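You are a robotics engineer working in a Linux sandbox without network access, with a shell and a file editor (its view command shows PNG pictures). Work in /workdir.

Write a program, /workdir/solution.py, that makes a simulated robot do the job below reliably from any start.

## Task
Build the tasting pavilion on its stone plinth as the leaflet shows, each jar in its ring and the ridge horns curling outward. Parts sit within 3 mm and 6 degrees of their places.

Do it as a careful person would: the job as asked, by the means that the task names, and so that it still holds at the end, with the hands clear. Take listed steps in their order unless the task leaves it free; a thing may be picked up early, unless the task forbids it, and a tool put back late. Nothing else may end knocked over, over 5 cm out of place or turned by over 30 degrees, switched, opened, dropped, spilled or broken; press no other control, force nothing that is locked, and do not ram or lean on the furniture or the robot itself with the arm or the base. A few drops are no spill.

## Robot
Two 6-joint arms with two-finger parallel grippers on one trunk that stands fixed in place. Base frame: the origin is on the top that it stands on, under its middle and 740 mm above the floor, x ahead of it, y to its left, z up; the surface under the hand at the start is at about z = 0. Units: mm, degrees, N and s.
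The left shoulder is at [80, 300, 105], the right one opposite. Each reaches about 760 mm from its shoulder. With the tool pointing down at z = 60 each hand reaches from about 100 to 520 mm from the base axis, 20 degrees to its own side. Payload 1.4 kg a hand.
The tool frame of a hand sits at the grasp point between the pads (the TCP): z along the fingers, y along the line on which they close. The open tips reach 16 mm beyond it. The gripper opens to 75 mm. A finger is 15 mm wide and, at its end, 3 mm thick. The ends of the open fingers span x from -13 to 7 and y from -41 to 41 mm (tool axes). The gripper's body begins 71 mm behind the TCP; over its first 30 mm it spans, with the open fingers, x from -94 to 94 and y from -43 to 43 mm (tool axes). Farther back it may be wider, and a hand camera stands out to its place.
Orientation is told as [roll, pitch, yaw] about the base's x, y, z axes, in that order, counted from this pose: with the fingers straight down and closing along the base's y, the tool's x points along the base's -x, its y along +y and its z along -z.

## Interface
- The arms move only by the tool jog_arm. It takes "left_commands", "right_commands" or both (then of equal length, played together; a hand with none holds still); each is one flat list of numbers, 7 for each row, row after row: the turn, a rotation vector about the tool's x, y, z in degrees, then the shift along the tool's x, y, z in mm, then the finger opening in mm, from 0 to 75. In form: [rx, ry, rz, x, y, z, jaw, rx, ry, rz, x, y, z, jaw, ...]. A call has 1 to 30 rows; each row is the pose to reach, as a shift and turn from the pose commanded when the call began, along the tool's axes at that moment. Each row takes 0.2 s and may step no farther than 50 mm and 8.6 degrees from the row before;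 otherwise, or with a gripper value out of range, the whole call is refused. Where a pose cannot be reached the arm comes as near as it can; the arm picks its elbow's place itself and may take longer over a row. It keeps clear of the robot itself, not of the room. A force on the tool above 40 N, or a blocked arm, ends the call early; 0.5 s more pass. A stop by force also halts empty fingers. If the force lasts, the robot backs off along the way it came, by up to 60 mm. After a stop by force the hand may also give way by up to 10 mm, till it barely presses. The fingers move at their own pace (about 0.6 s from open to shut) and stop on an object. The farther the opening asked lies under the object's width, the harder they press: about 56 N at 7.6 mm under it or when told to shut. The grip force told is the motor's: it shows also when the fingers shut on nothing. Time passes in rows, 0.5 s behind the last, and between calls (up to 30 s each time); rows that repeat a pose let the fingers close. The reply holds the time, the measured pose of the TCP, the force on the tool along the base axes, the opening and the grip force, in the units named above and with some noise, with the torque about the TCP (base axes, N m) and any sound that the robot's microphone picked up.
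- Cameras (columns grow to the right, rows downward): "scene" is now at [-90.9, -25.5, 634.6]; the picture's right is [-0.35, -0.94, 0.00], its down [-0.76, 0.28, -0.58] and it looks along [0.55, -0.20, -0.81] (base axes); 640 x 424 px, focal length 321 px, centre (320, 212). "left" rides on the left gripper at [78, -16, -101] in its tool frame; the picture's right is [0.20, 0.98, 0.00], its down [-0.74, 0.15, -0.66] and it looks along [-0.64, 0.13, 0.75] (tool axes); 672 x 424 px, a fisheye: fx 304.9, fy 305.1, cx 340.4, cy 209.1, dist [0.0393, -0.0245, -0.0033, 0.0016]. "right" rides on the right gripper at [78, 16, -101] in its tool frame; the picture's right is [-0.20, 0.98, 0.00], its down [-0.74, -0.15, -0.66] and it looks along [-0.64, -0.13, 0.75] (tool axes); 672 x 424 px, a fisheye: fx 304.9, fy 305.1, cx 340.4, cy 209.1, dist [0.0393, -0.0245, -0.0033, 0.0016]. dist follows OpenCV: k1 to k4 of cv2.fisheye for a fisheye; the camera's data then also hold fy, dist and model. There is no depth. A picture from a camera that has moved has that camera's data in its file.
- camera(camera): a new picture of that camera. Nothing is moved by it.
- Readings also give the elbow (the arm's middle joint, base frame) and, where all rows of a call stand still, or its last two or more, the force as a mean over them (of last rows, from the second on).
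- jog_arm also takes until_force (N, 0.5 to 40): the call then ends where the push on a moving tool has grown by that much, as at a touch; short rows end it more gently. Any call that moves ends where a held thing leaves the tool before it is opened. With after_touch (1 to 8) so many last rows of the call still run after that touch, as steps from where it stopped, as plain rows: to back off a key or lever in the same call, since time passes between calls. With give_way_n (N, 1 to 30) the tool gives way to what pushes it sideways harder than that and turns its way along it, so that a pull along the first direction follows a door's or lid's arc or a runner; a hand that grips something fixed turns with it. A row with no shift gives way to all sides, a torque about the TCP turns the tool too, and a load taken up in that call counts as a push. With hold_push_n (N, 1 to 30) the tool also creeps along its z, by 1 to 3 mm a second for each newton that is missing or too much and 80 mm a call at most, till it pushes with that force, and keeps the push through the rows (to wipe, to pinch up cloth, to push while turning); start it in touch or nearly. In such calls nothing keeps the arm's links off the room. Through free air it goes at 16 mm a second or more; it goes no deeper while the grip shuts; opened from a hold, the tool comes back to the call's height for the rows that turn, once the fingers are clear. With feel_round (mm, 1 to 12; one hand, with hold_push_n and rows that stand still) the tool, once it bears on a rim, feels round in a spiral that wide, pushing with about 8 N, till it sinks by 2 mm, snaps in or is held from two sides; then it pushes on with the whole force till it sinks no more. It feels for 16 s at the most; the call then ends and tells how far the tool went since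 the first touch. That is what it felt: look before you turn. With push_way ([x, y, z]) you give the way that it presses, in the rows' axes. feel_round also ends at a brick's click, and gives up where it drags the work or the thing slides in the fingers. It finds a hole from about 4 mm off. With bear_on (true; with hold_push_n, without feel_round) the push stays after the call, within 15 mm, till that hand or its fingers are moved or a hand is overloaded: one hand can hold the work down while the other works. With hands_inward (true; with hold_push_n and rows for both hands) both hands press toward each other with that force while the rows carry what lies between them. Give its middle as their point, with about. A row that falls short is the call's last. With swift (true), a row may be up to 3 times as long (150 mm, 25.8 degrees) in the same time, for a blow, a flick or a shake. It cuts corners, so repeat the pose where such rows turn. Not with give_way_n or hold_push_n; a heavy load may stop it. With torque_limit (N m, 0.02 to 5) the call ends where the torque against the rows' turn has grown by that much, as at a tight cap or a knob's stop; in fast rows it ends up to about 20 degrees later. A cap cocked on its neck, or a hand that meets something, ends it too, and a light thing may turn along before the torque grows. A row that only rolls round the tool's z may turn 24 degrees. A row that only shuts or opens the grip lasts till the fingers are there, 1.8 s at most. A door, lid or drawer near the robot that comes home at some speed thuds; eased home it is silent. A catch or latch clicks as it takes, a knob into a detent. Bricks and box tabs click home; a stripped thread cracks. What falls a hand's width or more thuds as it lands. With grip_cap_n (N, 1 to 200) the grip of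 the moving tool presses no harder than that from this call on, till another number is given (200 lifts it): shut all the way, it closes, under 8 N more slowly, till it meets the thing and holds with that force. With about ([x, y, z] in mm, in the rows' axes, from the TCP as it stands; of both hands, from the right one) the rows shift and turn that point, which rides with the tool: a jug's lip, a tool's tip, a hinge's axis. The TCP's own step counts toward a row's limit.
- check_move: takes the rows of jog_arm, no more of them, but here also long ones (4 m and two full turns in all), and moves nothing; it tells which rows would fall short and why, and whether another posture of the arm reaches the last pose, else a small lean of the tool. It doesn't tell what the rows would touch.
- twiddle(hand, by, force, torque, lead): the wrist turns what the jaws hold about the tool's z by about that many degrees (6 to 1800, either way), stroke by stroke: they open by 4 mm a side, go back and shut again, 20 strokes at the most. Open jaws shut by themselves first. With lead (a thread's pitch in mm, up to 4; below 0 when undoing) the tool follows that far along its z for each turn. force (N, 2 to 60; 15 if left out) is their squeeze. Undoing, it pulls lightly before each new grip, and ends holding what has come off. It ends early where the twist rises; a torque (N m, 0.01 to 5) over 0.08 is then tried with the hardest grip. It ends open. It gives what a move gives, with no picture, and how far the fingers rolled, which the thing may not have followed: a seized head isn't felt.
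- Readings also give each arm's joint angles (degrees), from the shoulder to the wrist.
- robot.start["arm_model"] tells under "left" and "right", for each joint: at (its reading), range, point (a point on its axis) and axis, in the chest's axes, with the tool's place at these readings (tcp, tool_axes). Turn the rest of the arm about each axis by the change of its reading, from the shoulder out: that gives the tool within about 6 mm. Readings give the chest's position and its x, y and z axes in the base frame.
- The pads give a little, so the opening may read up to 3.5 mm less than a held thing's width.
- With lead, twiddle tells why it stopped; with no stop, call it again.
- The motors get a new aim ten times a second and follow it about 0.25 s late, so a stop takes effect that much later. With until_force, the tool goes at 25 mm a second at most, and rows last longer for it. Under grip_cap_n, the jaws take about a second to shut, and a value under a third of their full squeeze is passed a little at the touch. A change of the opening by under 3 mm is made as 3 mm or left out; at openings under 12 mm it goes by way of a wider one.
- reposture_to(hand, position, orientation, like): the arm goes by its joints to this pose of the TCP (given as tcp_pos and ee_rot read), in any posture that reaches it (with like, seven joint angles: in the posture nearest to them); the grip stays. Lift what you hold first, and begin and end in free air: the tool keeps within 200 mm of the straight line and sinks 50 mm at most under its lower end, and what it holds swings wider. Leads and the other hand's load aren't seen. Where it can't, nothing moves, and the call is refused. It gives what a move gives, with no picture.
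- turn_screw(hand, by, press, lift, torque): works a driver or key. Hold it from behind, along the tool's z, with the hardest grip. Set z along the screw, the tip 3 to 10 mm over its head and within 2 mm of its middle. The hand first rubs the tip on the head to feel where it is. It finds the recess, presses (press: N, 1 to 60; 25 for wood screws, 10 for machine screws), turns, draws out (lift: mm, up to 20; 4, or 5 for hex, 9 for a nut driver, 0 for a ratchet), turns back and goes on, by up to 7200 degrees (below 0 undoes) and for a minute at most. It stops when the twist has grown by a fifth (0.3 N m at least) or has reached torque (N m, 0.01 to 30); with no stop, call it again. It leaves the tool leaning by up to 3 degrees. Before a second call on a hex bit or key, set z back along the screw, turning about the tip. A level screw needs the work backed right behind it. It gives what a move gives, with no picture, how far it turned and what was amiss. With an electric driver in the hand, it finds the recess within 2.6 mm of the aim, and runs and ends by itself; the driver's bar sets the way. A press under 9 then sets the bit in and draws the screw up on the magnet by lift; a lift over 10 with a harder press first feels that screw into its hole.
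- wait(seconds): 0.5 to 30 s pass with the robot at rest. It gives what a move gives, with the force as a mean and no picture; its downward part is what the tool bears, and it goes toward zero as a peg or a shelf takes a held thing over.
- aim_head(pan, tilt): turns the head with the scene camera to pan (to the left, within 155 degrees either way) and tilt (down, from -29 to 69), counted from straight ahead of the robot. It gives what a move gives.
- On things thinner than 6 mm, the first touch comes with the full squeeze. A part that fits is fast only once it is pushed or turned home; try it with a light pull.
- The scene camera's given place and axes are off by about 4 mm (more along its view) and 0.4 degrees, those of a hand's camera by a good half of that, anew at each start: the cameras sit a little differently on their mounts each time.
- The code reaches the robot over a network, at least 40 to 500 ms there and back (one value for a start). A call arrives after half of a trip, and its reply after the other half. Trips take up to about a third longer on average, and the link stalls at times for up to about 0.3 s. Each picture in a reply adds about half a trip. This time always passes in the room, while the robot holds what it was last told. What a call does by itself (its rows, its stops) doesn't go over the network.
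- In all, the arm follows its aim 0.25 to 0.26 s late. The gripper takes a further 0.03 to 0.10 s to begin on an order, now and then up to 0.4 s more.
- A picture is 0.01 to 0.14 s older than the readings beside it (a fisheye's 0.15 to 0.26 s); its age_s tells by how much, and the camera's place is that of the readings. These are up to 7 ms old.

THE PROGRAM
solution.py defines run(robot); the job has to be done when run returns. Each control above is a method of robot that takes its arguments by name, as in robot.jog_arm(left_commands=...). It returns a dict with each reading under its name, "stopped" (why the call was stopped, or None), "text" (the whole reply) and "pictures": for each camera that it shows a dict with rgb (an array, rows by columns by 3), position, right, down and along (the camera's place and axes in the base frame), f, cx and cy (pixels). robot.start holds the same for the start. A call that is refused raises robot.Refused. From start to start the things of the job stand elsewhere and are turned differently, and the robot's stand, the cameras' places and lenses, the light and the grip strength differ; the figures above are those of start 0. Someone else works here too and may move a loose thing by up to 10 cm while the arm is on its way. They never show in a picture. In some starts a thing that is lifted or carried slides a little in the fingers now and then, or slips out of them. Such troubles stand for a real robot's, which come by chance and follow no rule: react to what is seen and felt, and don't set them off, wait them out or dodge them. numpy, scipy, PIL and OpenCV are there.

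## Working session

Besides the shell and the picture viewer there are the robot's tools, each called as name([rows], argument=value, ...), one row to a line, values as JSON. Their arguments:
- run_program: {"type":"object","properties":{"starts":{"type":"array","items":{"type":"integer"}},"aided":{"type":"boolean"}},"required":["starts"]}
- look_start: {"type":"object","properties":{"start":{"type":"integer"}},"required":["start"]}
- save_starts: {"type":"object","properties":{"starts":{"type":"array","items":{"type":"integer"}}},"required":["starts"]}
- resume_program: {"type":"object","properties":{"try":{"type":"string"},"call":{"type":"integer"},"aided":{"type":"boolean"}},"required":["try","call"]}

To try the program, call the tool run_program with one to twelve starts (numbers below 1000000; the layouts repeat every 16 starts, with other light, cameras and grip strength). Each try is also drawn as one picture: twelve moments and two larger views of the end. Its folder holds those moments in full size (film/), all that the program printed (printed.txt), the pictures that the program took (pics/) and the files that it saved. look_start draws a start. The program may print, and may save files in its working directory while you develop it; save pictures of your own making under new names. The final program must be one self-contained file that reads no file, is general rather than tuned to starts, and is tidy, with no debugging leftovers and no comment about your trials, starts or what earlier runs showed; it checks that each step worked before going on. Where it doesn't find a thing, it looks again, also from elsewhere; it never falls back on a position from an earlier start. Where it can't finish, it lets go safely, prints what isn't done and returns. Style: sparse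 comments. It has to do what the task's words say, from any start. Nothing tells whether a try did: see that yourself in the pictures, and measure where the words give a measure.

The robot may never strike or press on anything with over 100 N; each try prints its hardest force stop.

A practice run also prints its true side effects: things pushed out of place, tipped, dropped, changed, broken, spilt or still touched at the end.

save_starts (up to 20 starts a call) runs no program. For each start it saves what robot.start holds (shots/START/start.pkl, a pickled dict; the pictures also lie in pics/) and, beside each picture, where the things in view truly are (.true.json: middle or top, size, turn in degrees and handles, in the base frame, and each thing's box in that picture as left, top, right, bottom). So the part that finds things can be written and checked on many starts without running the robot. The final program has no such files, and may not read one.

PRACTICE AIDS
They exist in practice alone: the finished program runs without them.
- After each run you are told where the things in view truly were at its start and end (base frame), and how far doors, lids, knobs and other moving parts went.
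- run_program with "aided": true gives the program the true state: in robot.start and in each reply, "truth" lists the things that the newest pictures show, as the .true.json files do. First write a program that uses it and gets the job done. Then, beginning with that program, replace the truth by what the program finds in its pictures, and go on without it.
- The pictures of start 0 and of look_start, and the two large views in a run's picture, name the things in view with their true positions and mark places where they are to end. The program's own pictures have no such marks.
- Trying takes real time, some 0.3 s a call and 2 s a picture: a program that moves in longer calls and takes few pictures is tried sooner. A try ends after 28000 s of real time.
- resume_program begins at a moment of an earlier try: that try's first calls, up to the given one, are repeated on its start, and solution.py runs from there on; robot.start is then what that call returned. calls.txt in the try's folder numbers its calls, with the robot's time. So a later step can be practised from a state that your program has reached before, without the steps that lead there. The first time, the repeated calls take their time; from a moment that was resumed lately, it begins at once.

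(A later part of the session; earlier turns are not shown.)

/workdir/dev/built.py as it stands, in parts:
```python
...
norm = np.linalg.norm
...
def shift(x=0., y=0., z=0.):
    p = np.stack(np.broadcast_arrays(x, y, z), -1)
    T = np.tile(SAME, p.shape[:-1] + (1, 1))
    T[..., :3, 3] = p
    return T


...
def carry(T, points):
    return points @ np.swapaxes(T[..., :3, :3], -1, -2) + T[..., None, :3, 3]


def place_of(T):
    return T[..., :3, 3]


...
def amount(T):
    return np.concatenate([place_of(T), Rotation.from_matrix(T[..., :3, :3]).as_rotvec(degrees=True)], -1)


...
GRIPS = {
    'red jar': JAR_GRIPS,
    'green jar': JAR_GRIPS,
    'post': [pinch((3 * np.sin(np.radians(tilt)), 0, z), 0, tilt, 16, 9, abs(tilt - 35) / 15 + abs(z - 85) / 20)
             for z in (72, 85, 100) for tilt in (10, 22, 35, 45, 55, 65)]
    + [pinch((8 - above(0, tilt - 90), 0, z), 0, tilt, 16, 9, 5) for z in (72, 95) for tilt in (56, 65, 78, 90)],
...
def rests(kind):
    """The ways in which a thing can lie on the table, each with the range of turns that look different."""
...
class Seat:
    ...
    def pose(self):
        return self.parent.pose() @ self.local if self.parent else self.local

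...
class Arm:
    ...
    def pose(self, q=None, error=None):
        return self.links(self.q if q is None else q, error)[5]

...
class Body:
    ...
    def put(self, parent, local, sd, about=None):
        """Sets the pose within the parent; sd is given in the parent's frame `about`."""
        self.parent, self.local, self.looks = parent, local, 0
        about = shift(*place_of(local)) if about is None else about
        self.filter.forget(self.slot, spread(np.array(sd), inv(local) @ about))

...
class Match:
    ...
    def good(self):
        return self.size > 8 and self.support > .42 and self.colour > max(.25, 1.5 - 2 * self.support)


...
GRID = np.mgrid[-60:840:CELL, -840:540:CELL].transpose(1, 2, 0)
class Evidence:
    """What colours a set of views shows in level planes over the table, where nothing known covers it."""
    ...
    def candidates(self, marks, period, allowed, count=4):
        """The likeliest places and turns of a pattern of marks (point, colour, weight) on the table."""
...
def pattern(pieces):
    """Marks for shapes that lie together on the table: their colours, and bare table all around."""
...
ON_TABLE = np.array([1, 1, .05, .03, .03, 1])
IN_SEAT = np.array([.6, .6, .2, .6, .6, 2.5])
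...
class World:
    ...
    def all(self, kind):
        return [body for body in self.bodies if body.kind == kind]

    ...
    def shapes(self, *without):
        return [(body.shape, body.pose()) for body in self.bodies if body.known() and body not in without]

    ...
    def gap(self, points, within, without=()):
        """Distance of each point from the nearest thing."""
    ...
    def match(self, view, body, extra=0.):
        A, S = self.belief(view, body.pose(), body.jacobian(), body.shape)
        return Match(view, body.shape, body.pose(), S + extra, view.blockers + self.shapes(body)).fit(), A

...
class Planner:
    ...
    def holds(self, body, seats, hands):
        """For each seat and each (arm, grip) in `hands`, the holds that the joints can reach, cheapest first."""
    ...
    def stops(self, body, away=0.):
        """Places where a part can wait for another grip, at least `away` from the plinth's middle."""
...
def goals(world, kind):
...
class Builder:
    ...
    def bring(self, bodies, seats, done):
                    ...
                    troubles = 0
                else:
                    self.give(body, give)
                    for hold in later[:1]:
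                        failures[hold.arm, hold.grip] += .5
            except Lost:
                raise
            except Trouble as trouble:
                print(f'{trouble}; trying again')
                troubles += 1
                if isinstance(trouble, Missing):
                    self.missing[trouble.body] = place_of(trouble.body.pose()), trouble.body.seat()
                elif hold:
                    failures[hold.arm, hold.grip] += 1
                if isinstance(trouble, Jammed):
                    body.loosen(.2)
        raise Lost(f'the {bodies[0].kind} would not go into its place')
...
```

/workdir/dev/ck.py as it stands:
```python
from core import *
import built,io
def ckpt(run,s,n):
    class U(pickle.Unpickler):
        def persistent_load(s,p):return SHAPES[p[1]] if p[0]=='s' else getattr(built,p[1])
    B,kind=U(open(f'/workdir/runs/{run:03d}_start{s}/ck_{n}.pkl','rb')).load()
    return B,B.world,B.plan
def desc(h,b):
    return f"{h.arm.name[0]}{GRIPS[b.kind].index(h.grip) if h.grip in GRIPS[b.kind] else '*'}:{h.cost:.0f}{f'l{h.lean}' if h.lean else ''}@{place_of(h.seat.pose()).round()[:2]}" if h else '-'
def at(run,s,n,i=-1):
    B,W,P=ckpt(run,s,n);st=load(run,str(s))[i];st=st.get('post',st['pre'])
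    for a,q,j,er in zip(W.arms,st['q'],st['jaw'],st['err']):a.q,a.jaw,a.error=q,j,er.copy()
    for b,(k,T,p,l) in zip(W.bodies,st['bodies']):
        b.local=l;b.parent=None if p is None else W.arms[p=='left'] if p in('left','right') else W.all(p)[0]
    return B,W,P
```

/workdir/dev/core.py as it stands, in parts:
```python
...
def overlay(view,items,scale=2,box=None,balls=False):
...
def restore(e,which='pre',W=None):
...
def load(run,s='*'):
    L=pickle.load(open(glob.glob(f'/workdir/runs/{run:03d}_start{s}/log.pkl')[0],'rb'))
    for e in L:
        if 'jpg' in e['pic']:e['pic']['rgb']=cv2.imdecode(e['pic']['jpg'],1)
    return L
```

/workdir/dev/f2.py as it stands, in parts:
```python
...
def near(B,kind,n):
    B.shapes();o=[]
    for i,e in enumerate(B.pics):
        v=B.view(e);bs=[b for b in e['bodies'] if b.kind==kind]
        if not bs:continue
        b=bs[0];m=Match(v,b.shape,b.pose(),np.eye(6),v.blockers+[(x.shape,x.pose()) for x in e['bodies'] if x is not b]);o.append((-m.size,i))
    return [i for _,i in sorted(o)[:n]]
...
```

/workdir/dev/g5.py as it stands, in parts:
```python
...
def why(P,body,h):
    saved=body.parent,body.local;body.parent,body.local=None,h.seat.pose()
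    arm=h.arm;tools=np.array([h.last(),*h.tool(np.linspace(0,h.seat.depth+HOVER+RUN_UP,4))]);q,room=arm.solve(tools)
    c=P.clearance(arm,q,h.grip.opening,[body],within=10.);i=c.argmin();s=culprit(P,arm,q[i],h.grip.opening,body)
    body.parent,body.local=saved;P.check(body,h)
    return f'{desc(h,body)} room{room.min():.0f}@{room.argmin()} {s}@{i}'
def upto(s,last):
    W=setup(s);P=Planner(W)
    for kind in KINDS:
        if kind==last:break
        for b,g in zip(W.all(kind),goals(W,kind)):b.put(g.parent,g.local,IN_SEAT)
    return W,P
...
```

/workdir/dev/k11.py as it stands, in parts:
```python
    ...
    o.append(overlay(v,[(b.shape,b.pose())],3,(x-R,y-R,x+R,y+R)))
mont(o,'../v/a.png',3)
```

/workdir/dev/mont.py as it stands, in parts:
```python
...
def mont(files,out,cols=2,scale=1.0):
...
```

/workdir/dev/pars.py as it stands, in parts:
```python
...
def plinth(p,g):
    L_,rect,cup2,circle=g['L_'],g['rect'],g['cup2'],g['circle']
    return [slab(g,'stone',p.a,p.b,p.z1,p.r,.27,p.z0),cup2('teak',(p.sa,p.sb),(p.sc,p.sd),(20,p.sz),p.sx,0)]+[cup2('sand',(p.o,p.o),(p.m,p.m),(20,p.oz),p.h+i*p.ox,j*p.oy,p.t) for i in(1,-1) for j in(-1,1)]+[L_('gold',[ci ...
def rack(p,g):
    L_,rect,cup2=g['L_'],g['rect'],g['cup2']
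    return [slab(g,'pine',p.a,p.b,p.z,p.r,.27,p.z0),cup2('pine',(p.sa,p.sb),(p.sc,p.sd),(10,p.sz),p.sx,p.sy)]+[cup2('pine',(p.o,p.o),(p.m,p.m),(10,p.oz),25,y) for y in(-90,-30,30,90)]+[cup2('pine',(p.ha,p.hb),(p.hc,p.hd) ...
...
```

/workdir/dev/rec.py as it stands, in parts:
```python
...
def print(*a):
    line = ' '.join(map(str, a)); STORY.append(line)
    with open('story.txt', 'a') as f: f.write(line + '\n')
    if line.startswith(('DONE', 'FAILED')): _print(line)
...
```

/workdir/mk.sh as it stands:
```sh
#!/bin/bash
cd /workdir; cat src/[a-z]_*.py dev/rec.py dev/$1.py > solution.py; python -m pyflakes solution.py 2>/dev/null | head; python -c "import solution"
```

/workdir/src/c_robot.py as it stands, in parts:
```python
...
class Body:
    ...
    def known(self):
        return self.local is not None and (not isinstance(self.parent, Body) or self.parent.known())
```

```bash
cd /workdir/dev && cat > k14.py <<'E'
from ck import *
import g5
g5.desc=desc
for r,s,n in [(18,51,658),(17,35,643)]:
    B,W,P=at(r,s,n)
    for b in W.all('horn'):
      if b.parent is None and b.known():
        g=goals(W,'horn')[1]
        H=P.holds(b,[g],[(a,g) for a in W.arms for g in GRIPS['horn']])
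        print(' ','; '.join((lambda w:w.split('@')[0]+w.split(']')[1])(g5.why(P,b,h)) for hs in H.values() for h in hs[:3])[:2900])
E
python k14.py; cat k7.py all6.sh; cat ../src/c_robot.py | sed -n 1,175p
```

```text
  r11:9 room2@4 4.7(handF-steeproof)@0; r12:5 room10@4 4.7(handF-steeproof)@0; r12:7l3 room8@4 4.7(handF-steeproof)@0; r12:8l6 room6@4 4.7(handF-steeproof)@0; r13:5 room18@0 4.8(handF-steeproof)@0; r13:6l3 room18@0 4.8(handF-steeproof)@0; r13:7l6 room16@4 4.8(handF-steeproof)@0; r20:8 room17@0 4.7(handF-steeproof)@0; r20:9l3 room16@4 4.7(handF-steeproof)@0; r20:10l6 room14@4 4.7(handF-steeproof)@0; r21:7 room15@0 4.8(handF-steeproof)@0; r21:8l3 room15@0 4.8(handF-steeproof)@0; r21:9l6 room15@0 4.8(handF-steeproof)@0; r22:7 room14@0 4.8(handF-steeproof)@0; r22:8l3 room14@0 4.8(handF-steeproof)@0; r22:9l6 room14@0 4.8(handF-steeproof)@0; r23:inf room7@0 4.9(handF-steeproof)@0; r23:infl3 room7@0 4.9(handF-steeproof)@0; r23:infl6 room7@0 4.9(handF-steeproof)@0
  r11:11 room3@4 4.7(handF-steeproof)@0; r12:5 room10@4 4.7(handF-steeproof)@0; r12:7l3 room8@4 4.7(handF-steeproof)@0; r12:8l6 room6@4 4.7(handF-steeproof)@0; r13:5 room18@0 4.8(handF-steeproof)@0; r13:6l3 room18@0 4.8(handF-steeproof)@0; r13:7l6 room17@4 4.8(handF-steeproof)@0; r20:8 room17@0 4.8(handF-steeproof)@0; r20:9l3 room16@4 4.8(handF-steeproof)@0; r20:10l6 room14@4 4.8(handF-steeproof)@0; r21:7 room15@0 4.8(handF-steeproof)@0; r21:8l3 room15@0 4.8(handF-steeproof)@0; r21:9l6 room15@0 4.8(handF-steeproof)@0; r22:7 room15@0 4.8(handF-steeproof)@0; r22:8l3 room15@0 4.8(handF-steeproof)@0; r22:9l6 room15@0 4.8(handF-steeproof)@0; r23:inf room6@0 4.9(handF-steeproof)@0; r23:infl3 room6@0 4.9(handF-steeproof)@0; r23:infl6 room6@0 4.9(handF-steeproof)@0
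from g5 import *
for s in map(int,sys.argv[1:]):
    W,P=upto(s,'horn');print(s,amount(W.plinth.pose())[[0,1,5]])
    for b,g in zip(W.all('horn'),goals(W,'horn')):
        H=P.holds(b,[g],[(a,g) for a in W.arms for g in GRIPS['horn']])
        out=[]
        for hs in H.values():
            ws=[(why(P,b,h),h) for h in hs];w,h=min(ws,key=lambda x:x[1].cost);out.append(w.replace('room','').replace('/180','').replace('/0',''))
        print('  ','; '.join(out))
        b.put(g.parent,g.local,IN_SEAT)
export OMP_NUM_THREADS=1
python -c "import core"; (python u6.py $1 0 1 2 3 4 5 6 7 & (sleep 1; python u6.py $1 8 9 10 11 12 13 14 15); wait) 2>&1 | sort -n
# ---------------------------------------------------------------- robot model

LIMITS = np.array([[-148, 173], [-88, 118], [2, 175], [-88, 88], [2, 178], [-118, 118]], float)
MOUNTS = {'right': motion([78.4, 16, -100.9, -29.53, -36.3, 96.8]),
          'left': motion([77.1, -17, -100.4, -34.35, -27.99, 74.7])}
FINGER = np.array([[(-68.8, 3.2, -56.6), (6.4, 3.2, -54), (6.4, 24.7, -54), (-68.8, 5.2, -56.6)],
                   [(-30.8, 1, -14), (6.2, 1, -12.7), (6.2, 7.5, -12.7), (-30.8, 3, -14)],
                   [(-6.3, -.4, 13.6), (6.1, -.4, 14), (6.1, 2.9, 14), (-6.3, 1.6, 13.6)]])
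FINGERS = {1: Shape([Loft('dark', FINGER, plain=(0,))], 1.5),
           -1: Shape([Loft('dark', (FINGER * [1, -1, 1])[:, ::-1], plain=(0,))], 1.5)}
PALM = Shape([Loft('dark', [rect(112, 100, z, -44) for z in (-100, -50)])], 30)


def beads(a, b, radius, gap):
    """Spheres (x, y, z, radius) strung from a to b."""
    count = int(np.ceil(norm(np.subtract(a, b)) / gap)) + 1
    return np.c_[np.linspace(a, b, count), np.broadcast_to(np.linspace(*np.resize(radius, 2), count), count)]


def finger_beads():
    outline = [(7, 3, -54), (7, 1, 15), (-7, 1, 15), (-28, 1.5, -5), (-45, 3, -24), (-63, 4, -39), (-80, 5, -47), (-96, 6, -52)]
    lines = list(zip(outline, outline[1:]))
    lines += [((7, 3, 15), (7, 8, -12)), ((7, 8, -12), (7, 25, -54)), ((-3, 3, 15), (-12, 6, -12)),
              ((-12, 6, -12), (-25, 17, -54)), ((-28, 3, -12), (-55, 10, -54)), ((-3, 1, 15), (-35, 3, -54))]
    return np.vstack([beads(a, b, 0, 6) for a, b in lines])


def hand_beads(side):
    rails = [beads((x, -33, z), (x, 33, z), 14, 14) for x in range(-87, 0, 14) for z in (-72, -86)]
    return np.vstack(rails + [beads((-85, -30, -101), (-85, 30, -101), 14, 15),
                              beads((-44, 0, -100), (-44, 0, -166), 35, 18),
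                              beads((-15, 0, -121), (70, -8 * side, -121), 14, 12),
                              beads((87, -16 * side, -110), (91, -16 * side, -116), 21, 10)])


FINGER_BEADS = finger_beads()
LINK_BEADS = [beads((0, 0, 20), (18, 0, 105), (40, 50), 25),
              np.vstack([beads((0, 0, 40), (0, 0, 200), 38, 25), beads((0, 0, 225), (0, 0, 264), 60, 40)]),
              np.vstack([beads((0, 0, 15), (60, 0, 60), 60, 40), beads((60, 0, 60), (245, 0, 60), 42, 30)]),
              np.vstack([beads((45, 0, -74), (80, 0, -74), 37, 18), beads((30, 0, -15), (60, 0, -40), 36, 20)]),
              beads((0, 0, 0), (0, 0, -20), 36, 20)]
MAST = np.vstack([beads((0, 0, 15), (0, 0, 65), 58, 25), beads((0, 0, 90), (-170, 0, 620), 32, 30)])


class Filter:
    """Covariance of all estimated errors. Each member owns a slot and takes its corrections."""

    def __init__(self):
        self.P, self.members = np.zeros((0, 0)), []

    def add(self, member, cov):
        member.filter, member.slot = self, slice(len(self.P), len(self.P) + len(cov))
        self.P = block_diag(self.P, cov)
        self.members.append(member)

    def forget(self, slot, cov, keep=0.):
        self.P[slot] *= keep
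        self.P[:, slot] *= keep
        self.P[slot, slot] += (1 - keep ** 2) * cov

    def widen(self, member, block):
        J = np.zeros((6, len(self.P)))
        J[:, member.slot] = block
        return J

    def update(self, A, S, seen, information):
        B = self.P @ A.T
        change = B @ np.linalg.solve(S, seen)
        self.P = self.P - B @ information @ np.linalg.solve(np.eye(6) + S @ information, B.T)
        self.P = (self.P + self.P.T) / 2
        for member in self.members:
            member.correct(change[member.slot])


class Arm:
    """Joint angles q are the motors' own; `error` leads from them to where the arm truly is."""
    JOINTS, SAG, BASE, LENGTHS, TOOL, MOUNT, LOCAL = (
        slice(0, 6), slice(6, 9), slice(9, 14), slice(14, 16), slice(16, 19), slice(19, 25), slice(25, 31))
    DOUBT = np.array([.8, .8, 1, 2, 2, 4, .1, .15, .4, 30, 30, 30, .35, .5, .5, .5, 1.5, 1, 1.5,
                      2, 2, 3.5, .3, .3, .3, .4, .4, .4, .15, .15, .15])

    def __init__(self, name, kalman):
        self.name, self.side = name, 1 if name == 'left' else -1
        self.error, self.limits = np.zeros(31), LIMITS.copy()
        if name == 'left':
            self.limits[0] = -LIMITS[0, ::-1]
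        self.hand = hand_beads(self.side)
        self.hull = np.array([(x, y, z) for x, z in ((-95, -70), (-7, 15)) for y in (-2, 2)] + [(100, 0, -105)])
        self.q = self.aim = self.held = None
        self.jaw = self.opening = 75.
        self.tints = []
        kalman.add(self, np.diag(self.DOUBT ** 2))
        self.passing = slice(self.slot.stop - 6, self.slot.stop)

    def correct(self, change):
        self.error = self.error + change

    def moved(self, q):
        if self.q is not None:
            self.unsettle(np.exp(-abs(q - self.q).max() / 40))
        self.q = q

    def unsettle(self, keep=0.):
        """Forgets the part of the error that belongs to one posture or to a push on the hand."""
        self.error[self.LOCAL] *= keep
        self.filter.forget(self.passing, np.diag(self.DOUBT[self.LOCAL] ** 2), keep)

    def anchor(self):
        """Where the arm starts, the place of its tool is read about right."""
        A = adjoint(inv(self.pose())) @ self.jacobian()
        self.filter.update(A, A @ self.filter.P @ A.T + 5 * np.eye(6), np.zeros(6), np.diag([99., 99, 99, 0, 0, 0]))

    def strain(self):
        """A wrist that is pushed gives way more than its motors tell."""
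        self.filter.P[self.passing, self.passing] += np.diag((4 * self.DOUBT[self.LOCAL]) ** 2)

    def chain(self, q, base=np.zeros(5), lengths=np.zeros(2)):
        q, b, l = (np.moveaxis(np.asarray(v, float), -1, 0) for v in (q, base, lengths))
        column = shift(60 + b[0], 300 * self.side + b[1], b[2]) @ turn(X, b[3]) @ turn(Y, b[4]) @ turn(Z, q[0])
        upper = column @ shift(20, 0, 105) @ turn(Y, q[1])
        fore = upper @ shift(0, 0, 264 + l[0]) @ turn(Y, q[2] - 90)
        wrist = fore @ shift(245 + l[1], 0, 60) @ turn(Y, q[3] - 90)
        neck = wrist @ shift(0, 0, -74) @ turn(X, 90 - q[4])
        return [column, upper, fore, wrist, neck, neck @ turn(Z, -q[5]) @ shift(-44, 0, -166.3) @ DOWN]

    def links(self, q, error=None):
        e = self.error if error is None else error
        column, upper, fore, wrist, neck, tool = self.chain(q)
        weights = ((place_of(upper) + place_of(fore)) / 2, (place_of(fore) + place_of(wrist)) / 2,
                   place_of(wrist), place_of(wrist @ shift(60, 0, -74)), place_of(tool @ shift(-40, 0, -110)))
        loads = list(zip(weights, (.015, .01, .004, .004, .008)))
        torque = np.stack([sum(w * ((p - place_of(joint)) * column[..., :3, 0]).sum(-1) for p, w in loads[k:])
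                           for k, joint in enumerate((upper, fore, wrist))], -1)
        q = q + e[..., self.JOINTS]
        q[..., 1:4] += torque * e[..., self.SAG]
        out = self.chain(q, e[..., self.BASE], e[..., self.LENGTHS])
        out[5] = out[5] @ shift(*np.moveaxis(e[..., self.TOOL], -1, 0)) @ motion(e[..., self.LOCAL])
        return out

    def pose(self, q=None, error=None):
        return self.links(self.q if q is None else q, error)[5]

    def eye(self, q=None, error=None):
        e = self.error if error is None else error
        return self.pose(q, e) @ MOUNTS[self.name] @ motion(e[..., self.MOUNT])

    def jacobian(self, which=None, q=None):
        T = (which or self.pose)(q, self.error + np.vstack([np.zeros(31), np.eye(31) * .001]))
        return self.filter.widen(self, amount(T[1:] @ inv(T[0])).T / .001)

    def doubt(self, q, body):
        """How little is known of where the tool is beside the body."""
        A = adjoint(inv(self.pose(q))) @ (self.jacobian(q=q) - body.jacobian())
        return np.sqrt(np.diag(A @ self.filter.P @ A.T) @ [1, 1, 1, 4, 4, 4])

    def angles(self, T, offsets=0.):
        """Joint angles at which the pose reads T, and the degrees left to the nearest limit."""
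        z = T[..., :3, 2]
        w = place_of(T) - 44 * T[..., :3, 0] - 166.3 * z - [60, 300 * self.side, 105]
        swing = np.arctan2(w[..., 1], w[..., 0])
        c, s = np.cos(swing), np.sin(swing)
        pitch = np.arctan2(-z[..., 0] * c - z[..., 1] * s, -z[..., 2])
        lean = np.arcsin(np.clip(z[..., 1] * c - z[..., 0] * s, -1, 1))
        r, h = np.hypot(w[..., 0], w[..., 1]) - 20 + 74 * np.sin(pitch), w[..., 2] + 74 * np.cos(pitch)
        fore = np.hypot(245, 60)
        bend = np.arccos(np.clip((r * r + h * h - 264 ** 2 - fore ** 2) / (2 * 264 * fore), -1, 1))
        shoulder = np.arctan2(r, h) - np.arctan2(fore * np.sin(bend), 264 + fore * np.cos(bend))
        elbow = bend + np.arctan2(60, 245)
        rest = inv(turn(Z, np.degrees(swing)) @ turn(Y, np.degrees(pitch)) @ turn(X, np.degrees(lean))) @ T @ DOWN
        q = np.degrees(np.stack([swing, shoulder, elbow, np.pi + pitch - shoulder - elbow, np.pi / 2 - lean,
                                 -np.arctan2(rest[..., 1, 0], rest[..., 0, 0])], -1)) - offsets
        room = np.minimum(q - self.limits[:, 0], self.limits[:, 1] - q).min(-1)
        singular = [(513.5 - np.hypot(r, h)) / 2, 76 - abs(np.degrees(lean)), (np.hypot(w[..., 0], w[..., 1]) - 45) / 3]
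        return q, np.min([room, *singular], 0)
```

```bash
cd /workdir/dev && cat > k15.py <<'E'
from g5 import *
import collections
for s in map(int,sys.argv[1:]):
    W,P=upto(s,'horn');print(s,amount(W.plinth.pose())[[0,1,5]],'rack',place_of(W.rack.pose()))
    b,c=W.all('horn');g=goals(W,'horn');c.put(g[0].parent,g[0].local,IN_SEAT)
    b.put(None,shift(350,0)@rests('horn')[0][0],ON_TABLE)
    seats=[x for x in P.stops(b) if x.parent is W.rack]
    H=P.holds(b,seats,[(a,g) for a in W.arms for g in GRIPS['horn']])
    ok=collections.defaultdict(list);bad=collections.defaultdict(list)
    for (k,j),hs in H.items():
        w=why(P,b,hs[0]);name=w.split(':')[0]
        (ok if hs[0].cost<99 else bad)[name].append(k if hs[0].cost<99 else w.split(' ')[-1])
    print('  ok',dict(ok));print('  bad',{k:v for k,v in bad.items() if int(k[1:])>19})
E
python k15.py 3 15 0
```

```text
3 [ 257. -300.    0.] rack [181.97  -7.23   0.  ]
  ok {'r0': [1, 6, 7], 'r1': [6, 7], 'r2': [6, 7], 'r3': [6, 7], 'r4': [2, 3, 5], 'r5': [2, 3], 'r6': [2, 3], 'r7': [2, 3], 'r8': [3], 'r9': [3], 'r10': [3], 'r12': [1], 'r14': [4, 6, 7], 'r15': [4, 6, 7], 'r16': [4, 7], 'r17': [4], 'l0': [2, 3, 5, 6, 7], 'l1': [2, 3, 5, 6, 7], 'l2': [2, 3, 4, 5, 6, 7], 'l3': [3, 6, 7], 'l4': [1, 2, 3, 6, 7], 'l5': [1, 2, 3, 6, 7], 'l6': [0, 1, 2, 3, 6, 7], 'l7': [2, 3, 7], 'l8': [4, 5, 6, 7], 'l9': [4, 5, 6, 7], 'l10': [4, 5, 6, 7], 'l11': [4, 6], 'l14': [2, 3, 4], 'l15': [2, 3, 4], 'l16': [4, 5], 'l17': [4]}
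  bad {'r20': ['-38.0(neck-wideroof)@4', '-18.0(hand-plinth)@1'], 'r24': ['-44.8(wrist-mast)@1', '-53.2(wrist-mast)@0', '-40.8(wrist-wideroof)@0'], 'r28': ['-4.8(hand-wideroof)@0', '-38.2(fore-wideroof)@1', '-23.3(fore-wideroof)@1'], 'r29': ['-11.1(hand-table)@0', '-45.0(fore-wideroof)@3', '-43.8(fore-wideroof)@1'], 'r32': ['-63.8(wrist-mast)@1', '-78.5(wrist-mast)@1', '-48.9(wrist-wideroof)@4'], 'r33': ['-45.9(wrist-mast)@3', '-73.2(wrist-mast)@3', '-45.3(wrist-wideroof)@3'], 'l20': ['-22.4(hand-rack)@0', '-22.4(hand-rack)@0'], 'l24': ['-13.7(hand-sign)@1', '-9.8(hand-sign)@0'], 'l28': ['-6.4(handF-rack)@0', '-6.4(handF-rack)@0'], 'l29': ['-11.1(hand-table)@0', '-11.1(hand-table)@0'], 'l32': ['-1.9(fore-mast)@0', '-32.6(neck-mast)@0'], 'l33': ['-11.1(fore-mast)@1', '-28.6(fore-mast)@0']}
15 [ 307. -200.    0.] rack [318.24 146.23   0.  ]
  ok {'r0': [0, 2, 3, 6, 7], 'r1': [1, 2, 6, 7], 'r2': [1, 6, 7], 'r3': [1, 6, 7], 'r4': [2, 4, 6, 7], 'r5': [2, 3, 4, 5, 6], 'r6': [2, 3, 5], 'r7': [2, 3, 4, 5], 'r8': [1, 3], 'r9': [0, 1, 2, 3], 'r10': [0, 1, 2, 3], 'r11': [0, 1, 3], 'r12': [0, 1, 3], 'r13': [0, 1], 'r14': [6, 7], 'r15': [6, 7], 'r16': [6, 7], 'r17': [7], 'r18': [7], 'r20': [0, 1], 'r28': [0, 1], 'l0': [1, 4, 5, 6, 7], 'l1': [4, 5, 6, 7], 'l2': [4, 5, 6, 7], 'l3': [6, 7], 'l4': [0, 1, 2, 3, 5], 'l5': [0, 1, 2, 3], 'l6': [0, 1, 2, 3], 'l7': [2, 3], 'l8': [6, 7], 'l9': [6, 7], 'l10': [6, 7], 'l11': [0, 1, 6, 7], 'l12': [0, 1], 'l14': [4, 5], 'l15': [2, 3, 4, 5], 'l16': [4, 5], 'l17': [4, 5], 'l18': [4, 5], 'l19': [4], 'l24': [4], 'l28': [0]}
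  bad {'r20': ['-38.0(neck-wideroof)@4', '-22.2(fore-wideroof)@1'], 'r24': ['-28.9(hand-plinth)@0', '-10.2(hand-table)@1'], 'r29': ['-11.1(hand-table)@1', '-11.1(hand-table)@0'], 'l20': ['-10.2(hand-table)@1', '-10.2(hand-table)@0', '-22.4(hand-rack)@1', '-22.4(hand-rack)@1'], 'l24': ['-13.7(hand-sign)@0', '-9.8(hand-sign)@2'], 'l28': ['-14.4(hand-sign)@0', '-14.4(hand-sign)@1'], 'l29': ['-15.4(hand-sign)@1', '-16.2(hand-sign)@0'], 'l32': ['-16.6(hand-rack)@0', '-16.6(hand-rack)@1'], 'l33': ['-16.4(hand-rack)@0', '-16.4(hand-rack)@0', '-11.1(hand-table)@1']}
0 [ 307. -300.    0.] rack [269.75  38.     0.  ]
  ok {'r0': [0, 1, 3, 6, 7], 'r1': [1, 6, 7], 'r2': [1, 6, 7], 'r3': [0, 1, 6, 7], 'r4': [2, 3, 4, 5, 7], 'r5': [2, 3, 5], 'r6': [2, 3, 4, 5], 'r7': [2, 3, 4, 5], 'r8': [1, 3], 'r9': [1, 3], 'r10': [0, 1, 3], 'r11': [0, 1, 3], 'r12': [0, 1, 3], 'r13': [0, 1], 'r14': [4, 6, 7], 'r15': [4, 6, 7], 'r16': [4, 6, 7], 'r17': [4, 5, 7], 'r18': [4, 5], 'r20': [0, 1], 'r28': [1], 'r32': [5], 'l0': [2, 3, 4, 5, 6, 7], 'l1': [4, 5, 6, 7], 'l2': [4, 5, 6, 7], 'l3': [6, 7], 'l4': [0, 1, 2, 3, 6, 7], 'l5': [0, 1, 2, 3], 'l6': [0, 1, 2, 3], 'l7': [2, 3], 'l8': [6, 7], 'l9': [6, 7], 'l10': [6, 7], 'l11': [1, 6, 7], 'l12': [1], 'l14': [2, 3, 4, 5], 'l15': [2, 3, 4, 5], 'l16': [4, 5], 'l17': [4, 5], 'l18': [4, 5], 'l19': [4, 5], 'l24': [4, 5], 'l28': [1], 'l32': [5]}
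  bad {'r20': ['-38.0(neck-wideroof)@4', '-11.1(hand-plinth)@0'], 'r24': ['-10.2(hand-table)@0', '-10.2(hand-table)@0', '-12.3(hand-plinth)@0'], 'r28': ['-0.3(hand-wideroof)@0', '-38.7(wrist-wideroof)@0'], 'r29': ['-11.1(hand-table)@0', '-11.1(wrist-mast)@0', '-50.5(fore-wideroof)@0'], 'r32': ['-6.3(wrist-mast)@0'], 'r33': ['-25.6(wrist-mast)@0', '-13.4(neck-mast)@0'], 'l20': ['-10.2(hand-table)@0', '-22.4(hand-rack)@0', '-22.4(hand-rack)@0'], 'l24': ['-13.7(hand-sign)@2', '-9.8(hand-sign)@0'], 'l29': ['-11.1(neck-mast)@0'], 'l32': ['-5.4(neck-mast)@0'], 'l33': ['-22.1(neck-mast)@0', '-13.4(neck-mast)@0']}
```

```bash
cd /workdir && for s in 49 63 41; do echo "## $s"; awk '/^== horn/{f=1} /^== sign/{f=0} f' runs/018_start$s/story.txt | grep -B22 -A1 "did not go" | grep -v "scene $" | cut -c1-130 | sed 's/plin![^ ]* //; s/  */ /g; s/off h//; s/side //; s/look \([0-9]*\) n[0-9]* \(.\)[a-z]*/L\1\2/; s/; trying again//; s/0\././g' | tr '\n' '|'; echo; done; grep -h "put horn" runs/01[5-8]*/story.txt | awk '{gsub(/[\[\]]/,"");if ($4*$4+$5*$5>16) print $3,$4,$5,$6,$7,$8}' | tr '\n' '|'
```

```text
## 49
 .0: 1.46 up 1.28| .0: .41 up 2.15| L233r horn(54,.72,.64,1.0)| took horn 9.9 in hand [ .76 .38 .45 .87 -.39 .73]| route - r*:0@[ 323. -273.]| L234r stee(130,.77,.94,1.8) horn(54,.71,.81,.5)| L235r stee(206,.71,.94,1.3) horn(54,.72,.91,.5)| L236s plin(212,.77,.81,.2) stee(71,.75,.90,.7) horn(14,.74,.61,.5)| L237r stee(200,.71,.96,2.6) horn(54,.72,.92,.2)| L238l stee(102,.64,1.00,2.6) horn(43,.70,.77,.8)| 15.0: 2.92 up 18.80| 15.0: 1.18 up 13.40| 15.0: .71 up 15.57| 15.0: .53 up 15.51| 15.0: .66 up 15.11| 15.0: 1.37 up 14.91| 7.1: 1.32 up 1.68| 7.1: 1.95 up 1.44| 7.1: 1.65 up 1.36| .0: 1.65 up 1.36| .0: 2.38 up 13.31| .0: 3.29 up 3.70|the horn did not go in| route - r*:2@[ 323.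 -274.]|
## 63
 L210l rack(246,.69,1.00,2.0) horn(47,.74,.64,3.4)| L211l rack(443,.64,.96,1.5) horn(47,.71,.51,2.5)| .0: .15 up .62| .0: .34 up 19.88| L212l horn(51,.71,.86,1.2)| took horn 1.2 in hand [ . -.25 .03 -1.32 -2.23 -1.66]| route - l*:5l6@[ 325. -177.]| L213l plin(19,.79,1.00,.2) stee(221,.74,.99,1.3) horn(51,.72,.83,.8)| L214l stee(214,.68,.97,1.6) horn(51,.74,.84,.5)| L215s plin(251,.78,.83,.3) stee(49,.76,.91,.4) horn(10,.76,.77,.5)| L216l stee(216,.68,.97,3.4) horn(51,.71,.83,.2)| L217r stee(115,.63,.79,1.2) horn(38,.71,.89,1.1) horn!(43,.65,.06,1.8)| 15.0: 4.92 up 1.84| 15.0: 1.71 up 13.63| 15.0: 1.40 up 13.84| 15.0: .73 up 15.53| 15.0: .27 up 17.87| 7.1: 1.21 up 11.63| 7.1: 1.85 up 1.59| 7.1: 1.80 up 1.34| .0: 1.80 up 1.34| .0: 1.72 up 19.75|the horn did not go in| route - l*:5@[ 324. -177.]|
## 41
 L193l rack(456,.68,.98,1.7) horn(44,.71,.51,1.7)| .0: .10 up -.69| .0: 1.09 up 21.54| L194l horn(52,.72,.87,1.0)| took horn 1.9 in hand [ .23 -.13 -.91 1. -1.12 -1.46]| route - l*:0@[161. 68.] l16:4@[161. 68.] l16:5@[ 275. -177.]| L195l rack(746,.72,.98,2.3) horn(52,.76,.42,.1)| L196l rack(740,.70,.97,2.0) horn(52,.76,.47,.2)| L197s rack(145,.77,.95,.6) horn(8,.73,.83,.5)| L198l rack(728,.71,.97,2.7) horn(52,.75,.49,.1)| L199r rack(455,.67,.95,3.6) horn(39,.61,.79,2.1)| 15.0: 1.22 up 18.60| 15.0: 1.29 up 15.17| 15.0: .65 up 14.05| 15.0: 1.13 up 15.71| 15.0: 1.44 up 14.50| 15.0: .70 up 15.42| 7.1: 1.68 up 7.87| -.8: 6.06 up 6.59| .0: 6.06 up 6.59| .0: 1.98 up 11.99| .0: 2.05 up 29.76|the horn did not go in| route - l*:5@[ 275. -177.]|--| L226r rack(439,.68,.95,.7) horn!(0,.00,.00,.0)| L227r rack(446,.67,.98,1.0) horn(31,.65,.98,1.9)| L228r rack(425,.67,.99,1.1) horn(35,.68,.96,.8)| .0: .48 up -.10| .0: 2.49 up 17.46| L229r horn(37,.57,.96,1.3)| took horn 7.2 in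 hand [ .26 -.22 -.48 .12 .04 .05]| route - r*:1@[171. 51.] r9:3@[171. 51.] r9:4@[ 275. -225.]| L230r rack(636,.69,1.00,.9) horn(37,.63,.78,.6)| L231r rack(981,.67,.99,2.5) horn(37,.66,.67,.2)| L232s rack(141,.76,.89,.4) horn!(0,.00,.00,.0)| L233r rack(1004,.67,.99,1.1) horn(37,.58,.69,.0)| L234l rack(555,.70,.96,1.8) horn(16,.71,.68,1.3)| 15.0: 5.82 up 17.05| 15.0: .91 up 14.95| 15.0: .21 up 16.42| 7.1: .37 up 11.08| 7.1: 1.84 up 1.55| 7.1: 1.41 up 1.43| .0: 1.41 up 1.43| .0: 1.37 up 12.69| .0: 1.63 up 27.44|the horn did not go in| route - r*:5@[17. 51.] r9:3@[17. 51.] r9:4@[ 275. -225.]|
-0. 4.52 -7.45 19.49 0. 0.|0. 2.28 -5.76 16.05 -0. 0.|0. 2.03 -5.66 11.73 0. -0.|-0. 3.49 -6.92 13.92 0. 0.|0. 1.43 -3.96 12.9 -0. 0.|-0. 0.34 -4.04 9.85 0. 0.|0. 1.5 -4.23 14.14 -0. -0.|-0. 3.8 -5.98 16.02 0. 0.|-0. 1.19 -5.81 14.48 0. 0.|-0. 0.9 -7.81 15.3 -0. 0.|0. 1.9 -5.74 12.37 -0. -0.|-0. 3.2 -7.01 12.77 0. 0.|-0. 1.6 -6. -0.75 -0. -0.|-0. 2.63 -6.89 17.34 0. 0.|-0. 2.38 -6.62 14.06 0. 0.|0. 2.1 -7.97 16.83 0. 0.|
```

```bash
cd /workdir && cat > dev/k16.py <<'E'
import re,glob,sys,collections
res=collections.defaultdict(list)
for f in sorted(glob.glob('runs/01[78]*/story.txt'))+sorted(glob.glob('runs/0[2-9]*/story.txt')):
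    kind=None;seq=[]
    for l in open(f):
        if l.startswith('=='):kind=l[3:].split(' n')[0]
        m=re.match(r'\s+off h(-?[\d.]+): side ([\d.]+) up (-?[\d.]+)',l)
        if m:seq.append(tuple(map(float,m.groups())))
        elif l.startswith('  route'):seq=[]
        elif l.startswith('  release') or 'did not go' in l:
            st=[s for s in seq if s[0]!=0]
            if not st or st[0][0]==16.0:continue
            top=st[0][0];al=[s for s in st if s[0]==top];dn=[s for s in st if s[0]!=top]
            stuck=sum(s[2]>s[0]+3.2 for s in dn)
            res[kind].append((len(al),al[-1][1],dn[0][1] if dn else -1,stuck,'release' in l))
for k,v in res.items():
    print(k,len(v),'clean',sum(s==0 and ok for *_,s,ok in v),'wiggled ok',sum(s>0 and ok for *_,s,ok in v),'jam',sum(not ok for *_,s,ok in v))
print(' '.join(f"{n}/{a:.1f}/{b:.1f}/{s}{'' if ok else 'X'}" for n,a,b,s,ok in res['horn']))
E
python dev/k16.py
```

```text
red jar 12 clean 10 wiggled ok 2 jam 0
green jar 12 clean 12 wiggled ok 0 jam 0
post 50 clean 39 wiggled ok 9 jam 2
long beam 23 clean 22 wiggled ok 1 jam 0
short beam 20 clean 20 wiggled ok 0 jam 0
wide roof 10 clean 10 wiggled ok 0 jam 0
steep roof 10 clean 10 wiggled ok 0 jam 0
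horn 35 clean 22 wiggled ok 4 jam 9
sign 4 clean 4 wiggled ok 0 jam 0
5/0.5/0.7/0 6/0.7/0.8/1 2/0.3/0.5/0 6/0.4/1.1/0 5/0.2/0.7/0 5/0.3/0.9/0 4/0.1/0.4/0 4/0.1/1.0/0 5/0.5/1.4/0 3/0.2/0.2/0 2/0.5/0.7/0 6/1.8/0.4/0 6/1.1/0.6/0 6/0.3/1.7/3X 2/0.4/0.9/3X 4/0.2/0.9/3X 3/0.4/0.9/3X 2/0.4/0.8/3X 1/0.5/1.2/2 4/0.2/1.3/0 6/0.7/1.7/1X 1/0.3/0.7/0 2/0.2/0.8/0 3/0.2/0.4/3X 4/0.5/0.4/0 3/0.5/0.5/1 4/0.5/0.8/0 2/0.4/1.0/0 6/1.4/1.3/3X 2/0.2/0.6/0 3/0.2/0.8/0 5/0.5/0.8/0 4/0.5/0.5/0 5/0.3/1.2/3X 3/0.3/1.4/2
```

```bash
cd /workdir/dev && cat > k17.py <<'E'
from ck import *
L=load(18,'59')
B,W,P=at(18,59,308,113)
W,v=restore(L[113],'post',W)
b=[b for b in W.all('long beam') if not b.known()][0]
def dbg(W,b,views,near,within,fallen):
    ev=Evidence(views,W.shapes());allowed=norm(GRID-near[:2],axis=2)<within
    for rest,period in rests(b.kind)[:None if fallen else 1]:
        for score,T in ev.candidates(pattern([(b.shape,rest)]),period,allowed):
            T=T@rest;g=W.gap(carry(T,b.shape.cloud),5.,[b]).min()
            b.put(None,T,ON_TABLE*[4,4,1,1,1,4]);ms=[W.match(x,b)[0] for x in views];b.local=None
            print(round(score,2),place_of(T).round(),round(T[2,2]),'gap',round(g,1),[(round(m.size),round(m.support,2),round(m.colour,2),m.good(),len(m.skin)) for m in ms])
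dbg(W,b,[v],np.array([304,39,0]),120,True)
vs=[restore(L[i],'pre',W)[1] for i in (0,3,4)]
restore(L[5],'pre',W)
print([(x.kind,place_of(x.pose()).round()) for x in W.bodies if 'beam' in x.kind])
for x in W.bodies:
    if 'beam' in x.kind and x is not W.all('long beam')[0]:x.local=None
dbg(W,W.all('long beam')[1],vs,np.array([304,39,0]),400,False)
o=[overlay(vs[2],W.shapes(),3,(150,100,370,240)),overlay(v,[],1)]
mont(o,'../v/a.png',2)
E
python k17.py
```

```text
0.56 [306.  36.   0.] 1 gap 5.0 [(104, np.float64(0.78), np.float64(0.86), np.True_, 191)]
0.55 [303.   6.   0.] 1 gap 5.0 [(92, np.float64(0.72), np.float64(0.81), np.True_, 175)]
0.52 [306.  51.   0.] 1 gap 5.0 [(104, np.float64(0.78), np.float64(0.87), np.True_, 168)]
0.5 [306.  21.   0.] 1 gap 5.0 [(103, np.float64(0.7), np.float64(0.8), np.True_, 189)]
0.61 [309.  33.   9.] 0 gap 5.0 [(103, np.float64(0.67), np.float64(0.83), np.True_, 163)]
0.56 [309.   9.   9.] 0 gap 5.0 [(95, np.float64(0.65), np.float64(0.87), np.True_, 152)]
0.54 [309. -12.   9.] 0 gap 5.0 [(86, np.float64(0.66), np.float64(0.85), np.True_, 143)]
0.54 [300.  48.   9.] 0 gap 5.0 [(98, np.float64(0.61), np.float64(0.87), np.True_, 183)]
[('long beam', array([ 105., -104.,    0.])), ('short beam', array([ 501., -262.,   -0.])), ('long beam', array([ 106., -104.,    0.])), ('short beam', array([349., 142.,   0.]))]
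0.25 [312.  63.   0.] 1 gap 5.0 [(41, np.float64(0.72), np.float64(0.73), np.True_, 96), (42, np.float64(0.71), np.float64(0.7), np.True_, 94), (42, np.float64(0.72), np.float64(0.71), np.True_, 95)]
0.25 [309.  36.   0.] 1 gap 5.0 [(43, np.float64(0.79), np.float64(0.8), np.True_, 112), (43, np.float64(0.79), np.float64(0.79), np.True_, 112), (43, np.float64(0.79), np.float64(0.78), np.True_, 110)]
0.21 [ 108. -102.    0.] 1 gap -0.0 [(44, np.float64(0.78), np.float64(0.92), np.True_, 100), (49, np.float64(0.78), np.float64(0.91), np.True_, 126), (43, np.float64(0.78), np.float64(0.92), np.True_, 100)]
0.19 [309.  15.   0.] 1 gap 5.0 [(48, np.float64(0.7), np.float64(0.66), np.True_, 123), (48, np.float64(0.68), np.float64(0.64), np.True_, 124), (48, np.float64(0.7), np.float64(0.69), np.True_, 121)]
```

View /workdir/v/a.png

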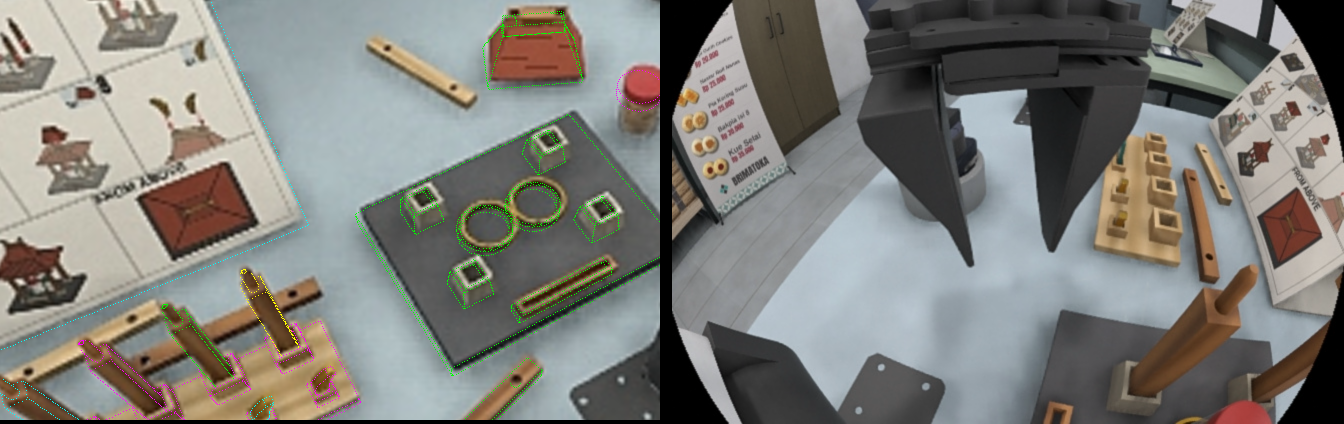

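```bash
cd /workdir && sed -n 175,258p src/c_robot.py; cat dev/ed.py; cat rs.sh; ls dev/*.py | tr '\n' ' '; cat dev/resume.py 2>/dev/null; cat dev/u6.py
```

```text
    def solve(self, goal, rounds=2):
        """Joint angles at which the tool truly is at the goal."""
        q, room = self.angles(goal, self.error[self.JOINTS])
        for _ in range(rounds):
            q, room = self.angles(self.chain(q)[5] @ inv(self.pose(q)) @ goal)
        return q, room

    def gripper(self, opening):
        fingers = [(FINGER_BEADS + [0, opening / 2, 0, 0]) * [1, s, 1, 1] for s in (1, -1)]
        return np.vstack(fingers + [self.hand])

    def spheres(self, q=None, opening=None):
        groups = LINK_BEADS + [self.gripper(self.jaw if opening is None else opening)]
        return [(carry(T, g[:, :3]), g[:, 3]) for T, g in zip(self.links(self.q if q is None else q), groups)]


class Head:
    DOUBT = np.array([4, 4, 7, .5, .5, .5])

    def __init__(self, kalman):
        self.name, self.given, self.error, self.tints = 'scene', SAME, np.zeros(6), []
        kalman.add(self, np.diag(self.DOUBT ** 2))

    def correct(self, change):
        self.error = self.error + change

    def eye(self):
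        return self.given @ motion(self.error)

    def jacobian(self, which=None):
        return self.filter.widen(self, adjoint(self.eye()))


class Body:
    """A thing on the table, on another body or in a hand."""

    def __init__(self, kind, kalman):
        self.kind, self.shape = kind, SHAPES[kind]
        self.parent = self.local = self.grip = self.bound_for = None
        self.depth = RACKED[kind][1] if kind in RACKED else 12
        kalman.add(self, np.zeros((6, 6)))

    def put(self, parent, local, sd, about=None):
        """Sets the pose within the parent; sd is given in the parent's frame `about`."""
        self.parent, self.local, self.looks = parent, local, 0
        about = shift(*place_of(local)) if about is None else about
        self.filter.forget(self.slot, spread(np.array(sd), inv(local) @ about))

    def nudge(self):
        """Covariance of a push on the table, a wobble in a seat or a slide in the fingers."""
        about = SAME if isinstance(self.parent, Arm) else shift(*place_of(self.local))
        sd = [5, 5, 0, 0, 0, max(4, 250 / self.shape.radius)] if self.parent is None else [1.5, 1.5, 3, 3, 3, 3]
        if isinstance(self.parent, Arm):
            sd = [5, 1.5, 5, 10, 10, 8] if self.kind == 'horn' else [5, .3, 5, .1, 9, .1]
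        return spread(np.array(sd), inv(self.local) @ about)

    def loosen(self, share=1.):
        self.filter.P[self.slot, self.slot] += share * self.nudge()
        self.looks = 0

    def correct(self, change):
        if self.local is not None:
            self.local = self.local @ motion(change)

    def pose(self):
        return self.parent.pose() @ self.local if self.parent else self.local

    def jacobian(self):
        own = self.filter.widen(self, adjoint(self.pose()))
        return own + self.parent.jacobian() if self.parent else own

    def root(self):
        return self.parent.root() if isinstance(self.parent, Body) else self

    def seat(self):
        if isinstance(self.parent, Body):
            return Seat(self.parent, self.local, self.depth)
        return Seat(None, self.pose(), 12)

    def known(self):
        return self.local is not None and (not isinstance(self.parent, Body) or self.parent.known())


import glob
def name(f):
    return glob.glob(f'/workdir/src/{f}*.py')[0] if len(f)==1 else '/workdir/'+f
def sub(f,a,b,n=1):
    f=name(f);s=open(f).read();assert s.count(a)>=1,(f,a);open(f,'w').write(s.replace(a,b,n))
def cut(f,a,b,new):
    f=name(f);s=open(f).read();i=s.index(a);j=s.index(b,i) if b else len(s);open(f,'w').write(s[:i]+new+s[j:])
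#!/bin/bash
# rs.sh RUNDIR CALL
cd /workdir; ./mk.sh resume; python - <<P >> solution.py
import base64,zlib
print('CALL = $2\nCHECKPOINT = %r' % base64.b85encode(zlib.compress(open('runs/$1/ck_$2.pkl','rb').read())).decode())
P
ls -la solution.py
dev/aik.py dev/ba.py dev/built.py dev/cam.py dev/ck.py dev/core.py dev/e1.py dev/e10.py dev/e11.py dev/e2.py dev/e3.py dev/e4.py dev/e5.py dev/e6.py dev/e7.py dev/e8.py dev/e9.py dev/ed.py dev/ex.py dev/f1.py dev/f2.py dev/f3.py dev/f4.py dev/f5.py dev/f6.py dev/fit.py dev/full.py dev/g1.py dev/g2.py dev/g3.py dev/g4.py dev/g5.py dev/g6.py dev/g7.py dev/g8.py dev/g9.py dev/j1.py dev/k1.py dev/k10.py dev/k11.py dev/k12.py dev/k13.py dev/k14.py dev/k15.py dev/k16.py dev/k17.py dev/k2.py dev/k3.py dev/k4.py dev/k5.py dev/k6.py dev/k7.py dev/k8.py dev/k9.py dev/kin.py dev/lib.py dev/mont.py dev/p1.py dev/p2.py dev/p3.py dev/p4.py dev/p5.py dev/p6.py dev/pars.py dev/parts0.py dev/parts1.py dev/parts2.py dev/rec.py dev/resume.py dev/shape.py dev/t.py dev/t1.py dev/t10.py dev/t2.py dev/t3.py dev/t4.py dev/t5.py dev/t6.py dev/t7.py dev/t8.py dev/t9.py dev/u1.py dev/u2.py dev/u3.py dev/u4.py dev/u5.py dev/u6.py dev/v1.py dev/w1.py dev/x1.py dev/x2.py dev/z.py 

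def run(robot):
    import base64, zlib
    B, first = unpickle(zlib.decompress(base64.b85decode(CHECKPOINT)))
    B.world.robot = B.hands.robot = tap = Tap(robot)
    tap.n = CALL
    fill, room = B.fill, B.make_room
    Builder.fill = lambda s, kind, goal: any(b.kind == kind and sits(b, goal, (5, 10)) for b in B.placed) or fill(kind, goal)
    Builder.make_room = lambda s, kind: any(b.kind == kind for b in B.placed) or room(kind)
    try:
        print('DONE', [b.kind for b in B.build()], tap.n, tap.clock, round(time.time() - T0))
        B.stand_back()
    except Exception:
        open('trace.txt', 'w').write(traceback.format_exc()); print('FAILED', traceback.format_exc().split('\n')[-2])
    dump()
from core import *
class R:pass
LEAF={0:(651,0,2),1:(655,-25,0),2:(655,60,0),3:(600,-20,0),4:(648,75,-4),5:(666,72,0),6:(617,168,0),7:(663,-30,-2),8:(648,-54,1),9:(600,45,2),10:(660,69,0),11:(485,132,-2),12:(660,60,0),13:(657,-45,0),14:(609,117,0),15:(660,60,0)}
def setup(s):
    r=R();r.start=pickle.load(open(f'../shots/{s}/start.pkl','rb'));W=World(r);used=[]
    for k,T in truth(s):
        b=[b for b in W.all(k) if b not in used][0];used.append(b)
        if not b.parent:b.put(None,T,ON_TABLE)
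    if s in(6,11):W.plinth.put(None,shift(307,-200) if s==6 else shift(257,-250),ON_TABLE)
    W.leaflet.put(None,shift(*LEAF[s][:2])@turn(Z,LEAF[s][2]),ON_TABLE)
    W.table[:]=(GRID[...,1]<300)&(GRID[...,1]>-720)&(GRID[...,0]<680)
    for a in W.arms:a.q=PARKS[a.name]
    return W
def desc(h,b):
    return f'{h.arm.name[0]}{GRIPS[b.kind].index(h.grip)}:{h.cost:.0f}'+((f'/{amount(h.seat.local)[5]:.0f}' if h.seat.parent else '@'+','.join(f'{v:.0f}' for v in h.seat.local[:2,3])) if b.kind=='horn' else '')+(f'l{h.lean}' if h.lean else '')
KINDS=('red jar','green jar','post','long beam','short beam','wide roof','steep roof','horn','sign')
if __name__=='__main__':
  for s in map(int,sys.argv[2:]):
    W=setup(s);P=Planner(W);out=[];t0=time.time()
    for kind in KINDS:
        todo=W.all(kind);G=goals(W,kind)
        for b,g in zip(todo,G):
            t=time.time()
            try:
              if sys.argv[1]=='all' or kind.split()[0] in sys.argv[1]:
                legs=P.route(b,[g]);out.append(f'{kind}: '+' '.join(desc(h,b) for h in legs)+f' ({time.time()-t:.0f}s)'*(time.time()-t>2))
            except Trouble as e:out.append(f'{kind}: FAIL')
            b.put(g.parent,g.local,IN_SEAT)
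    print(s,round(time.time()-t0),'; '.join(out),flush=True)
```

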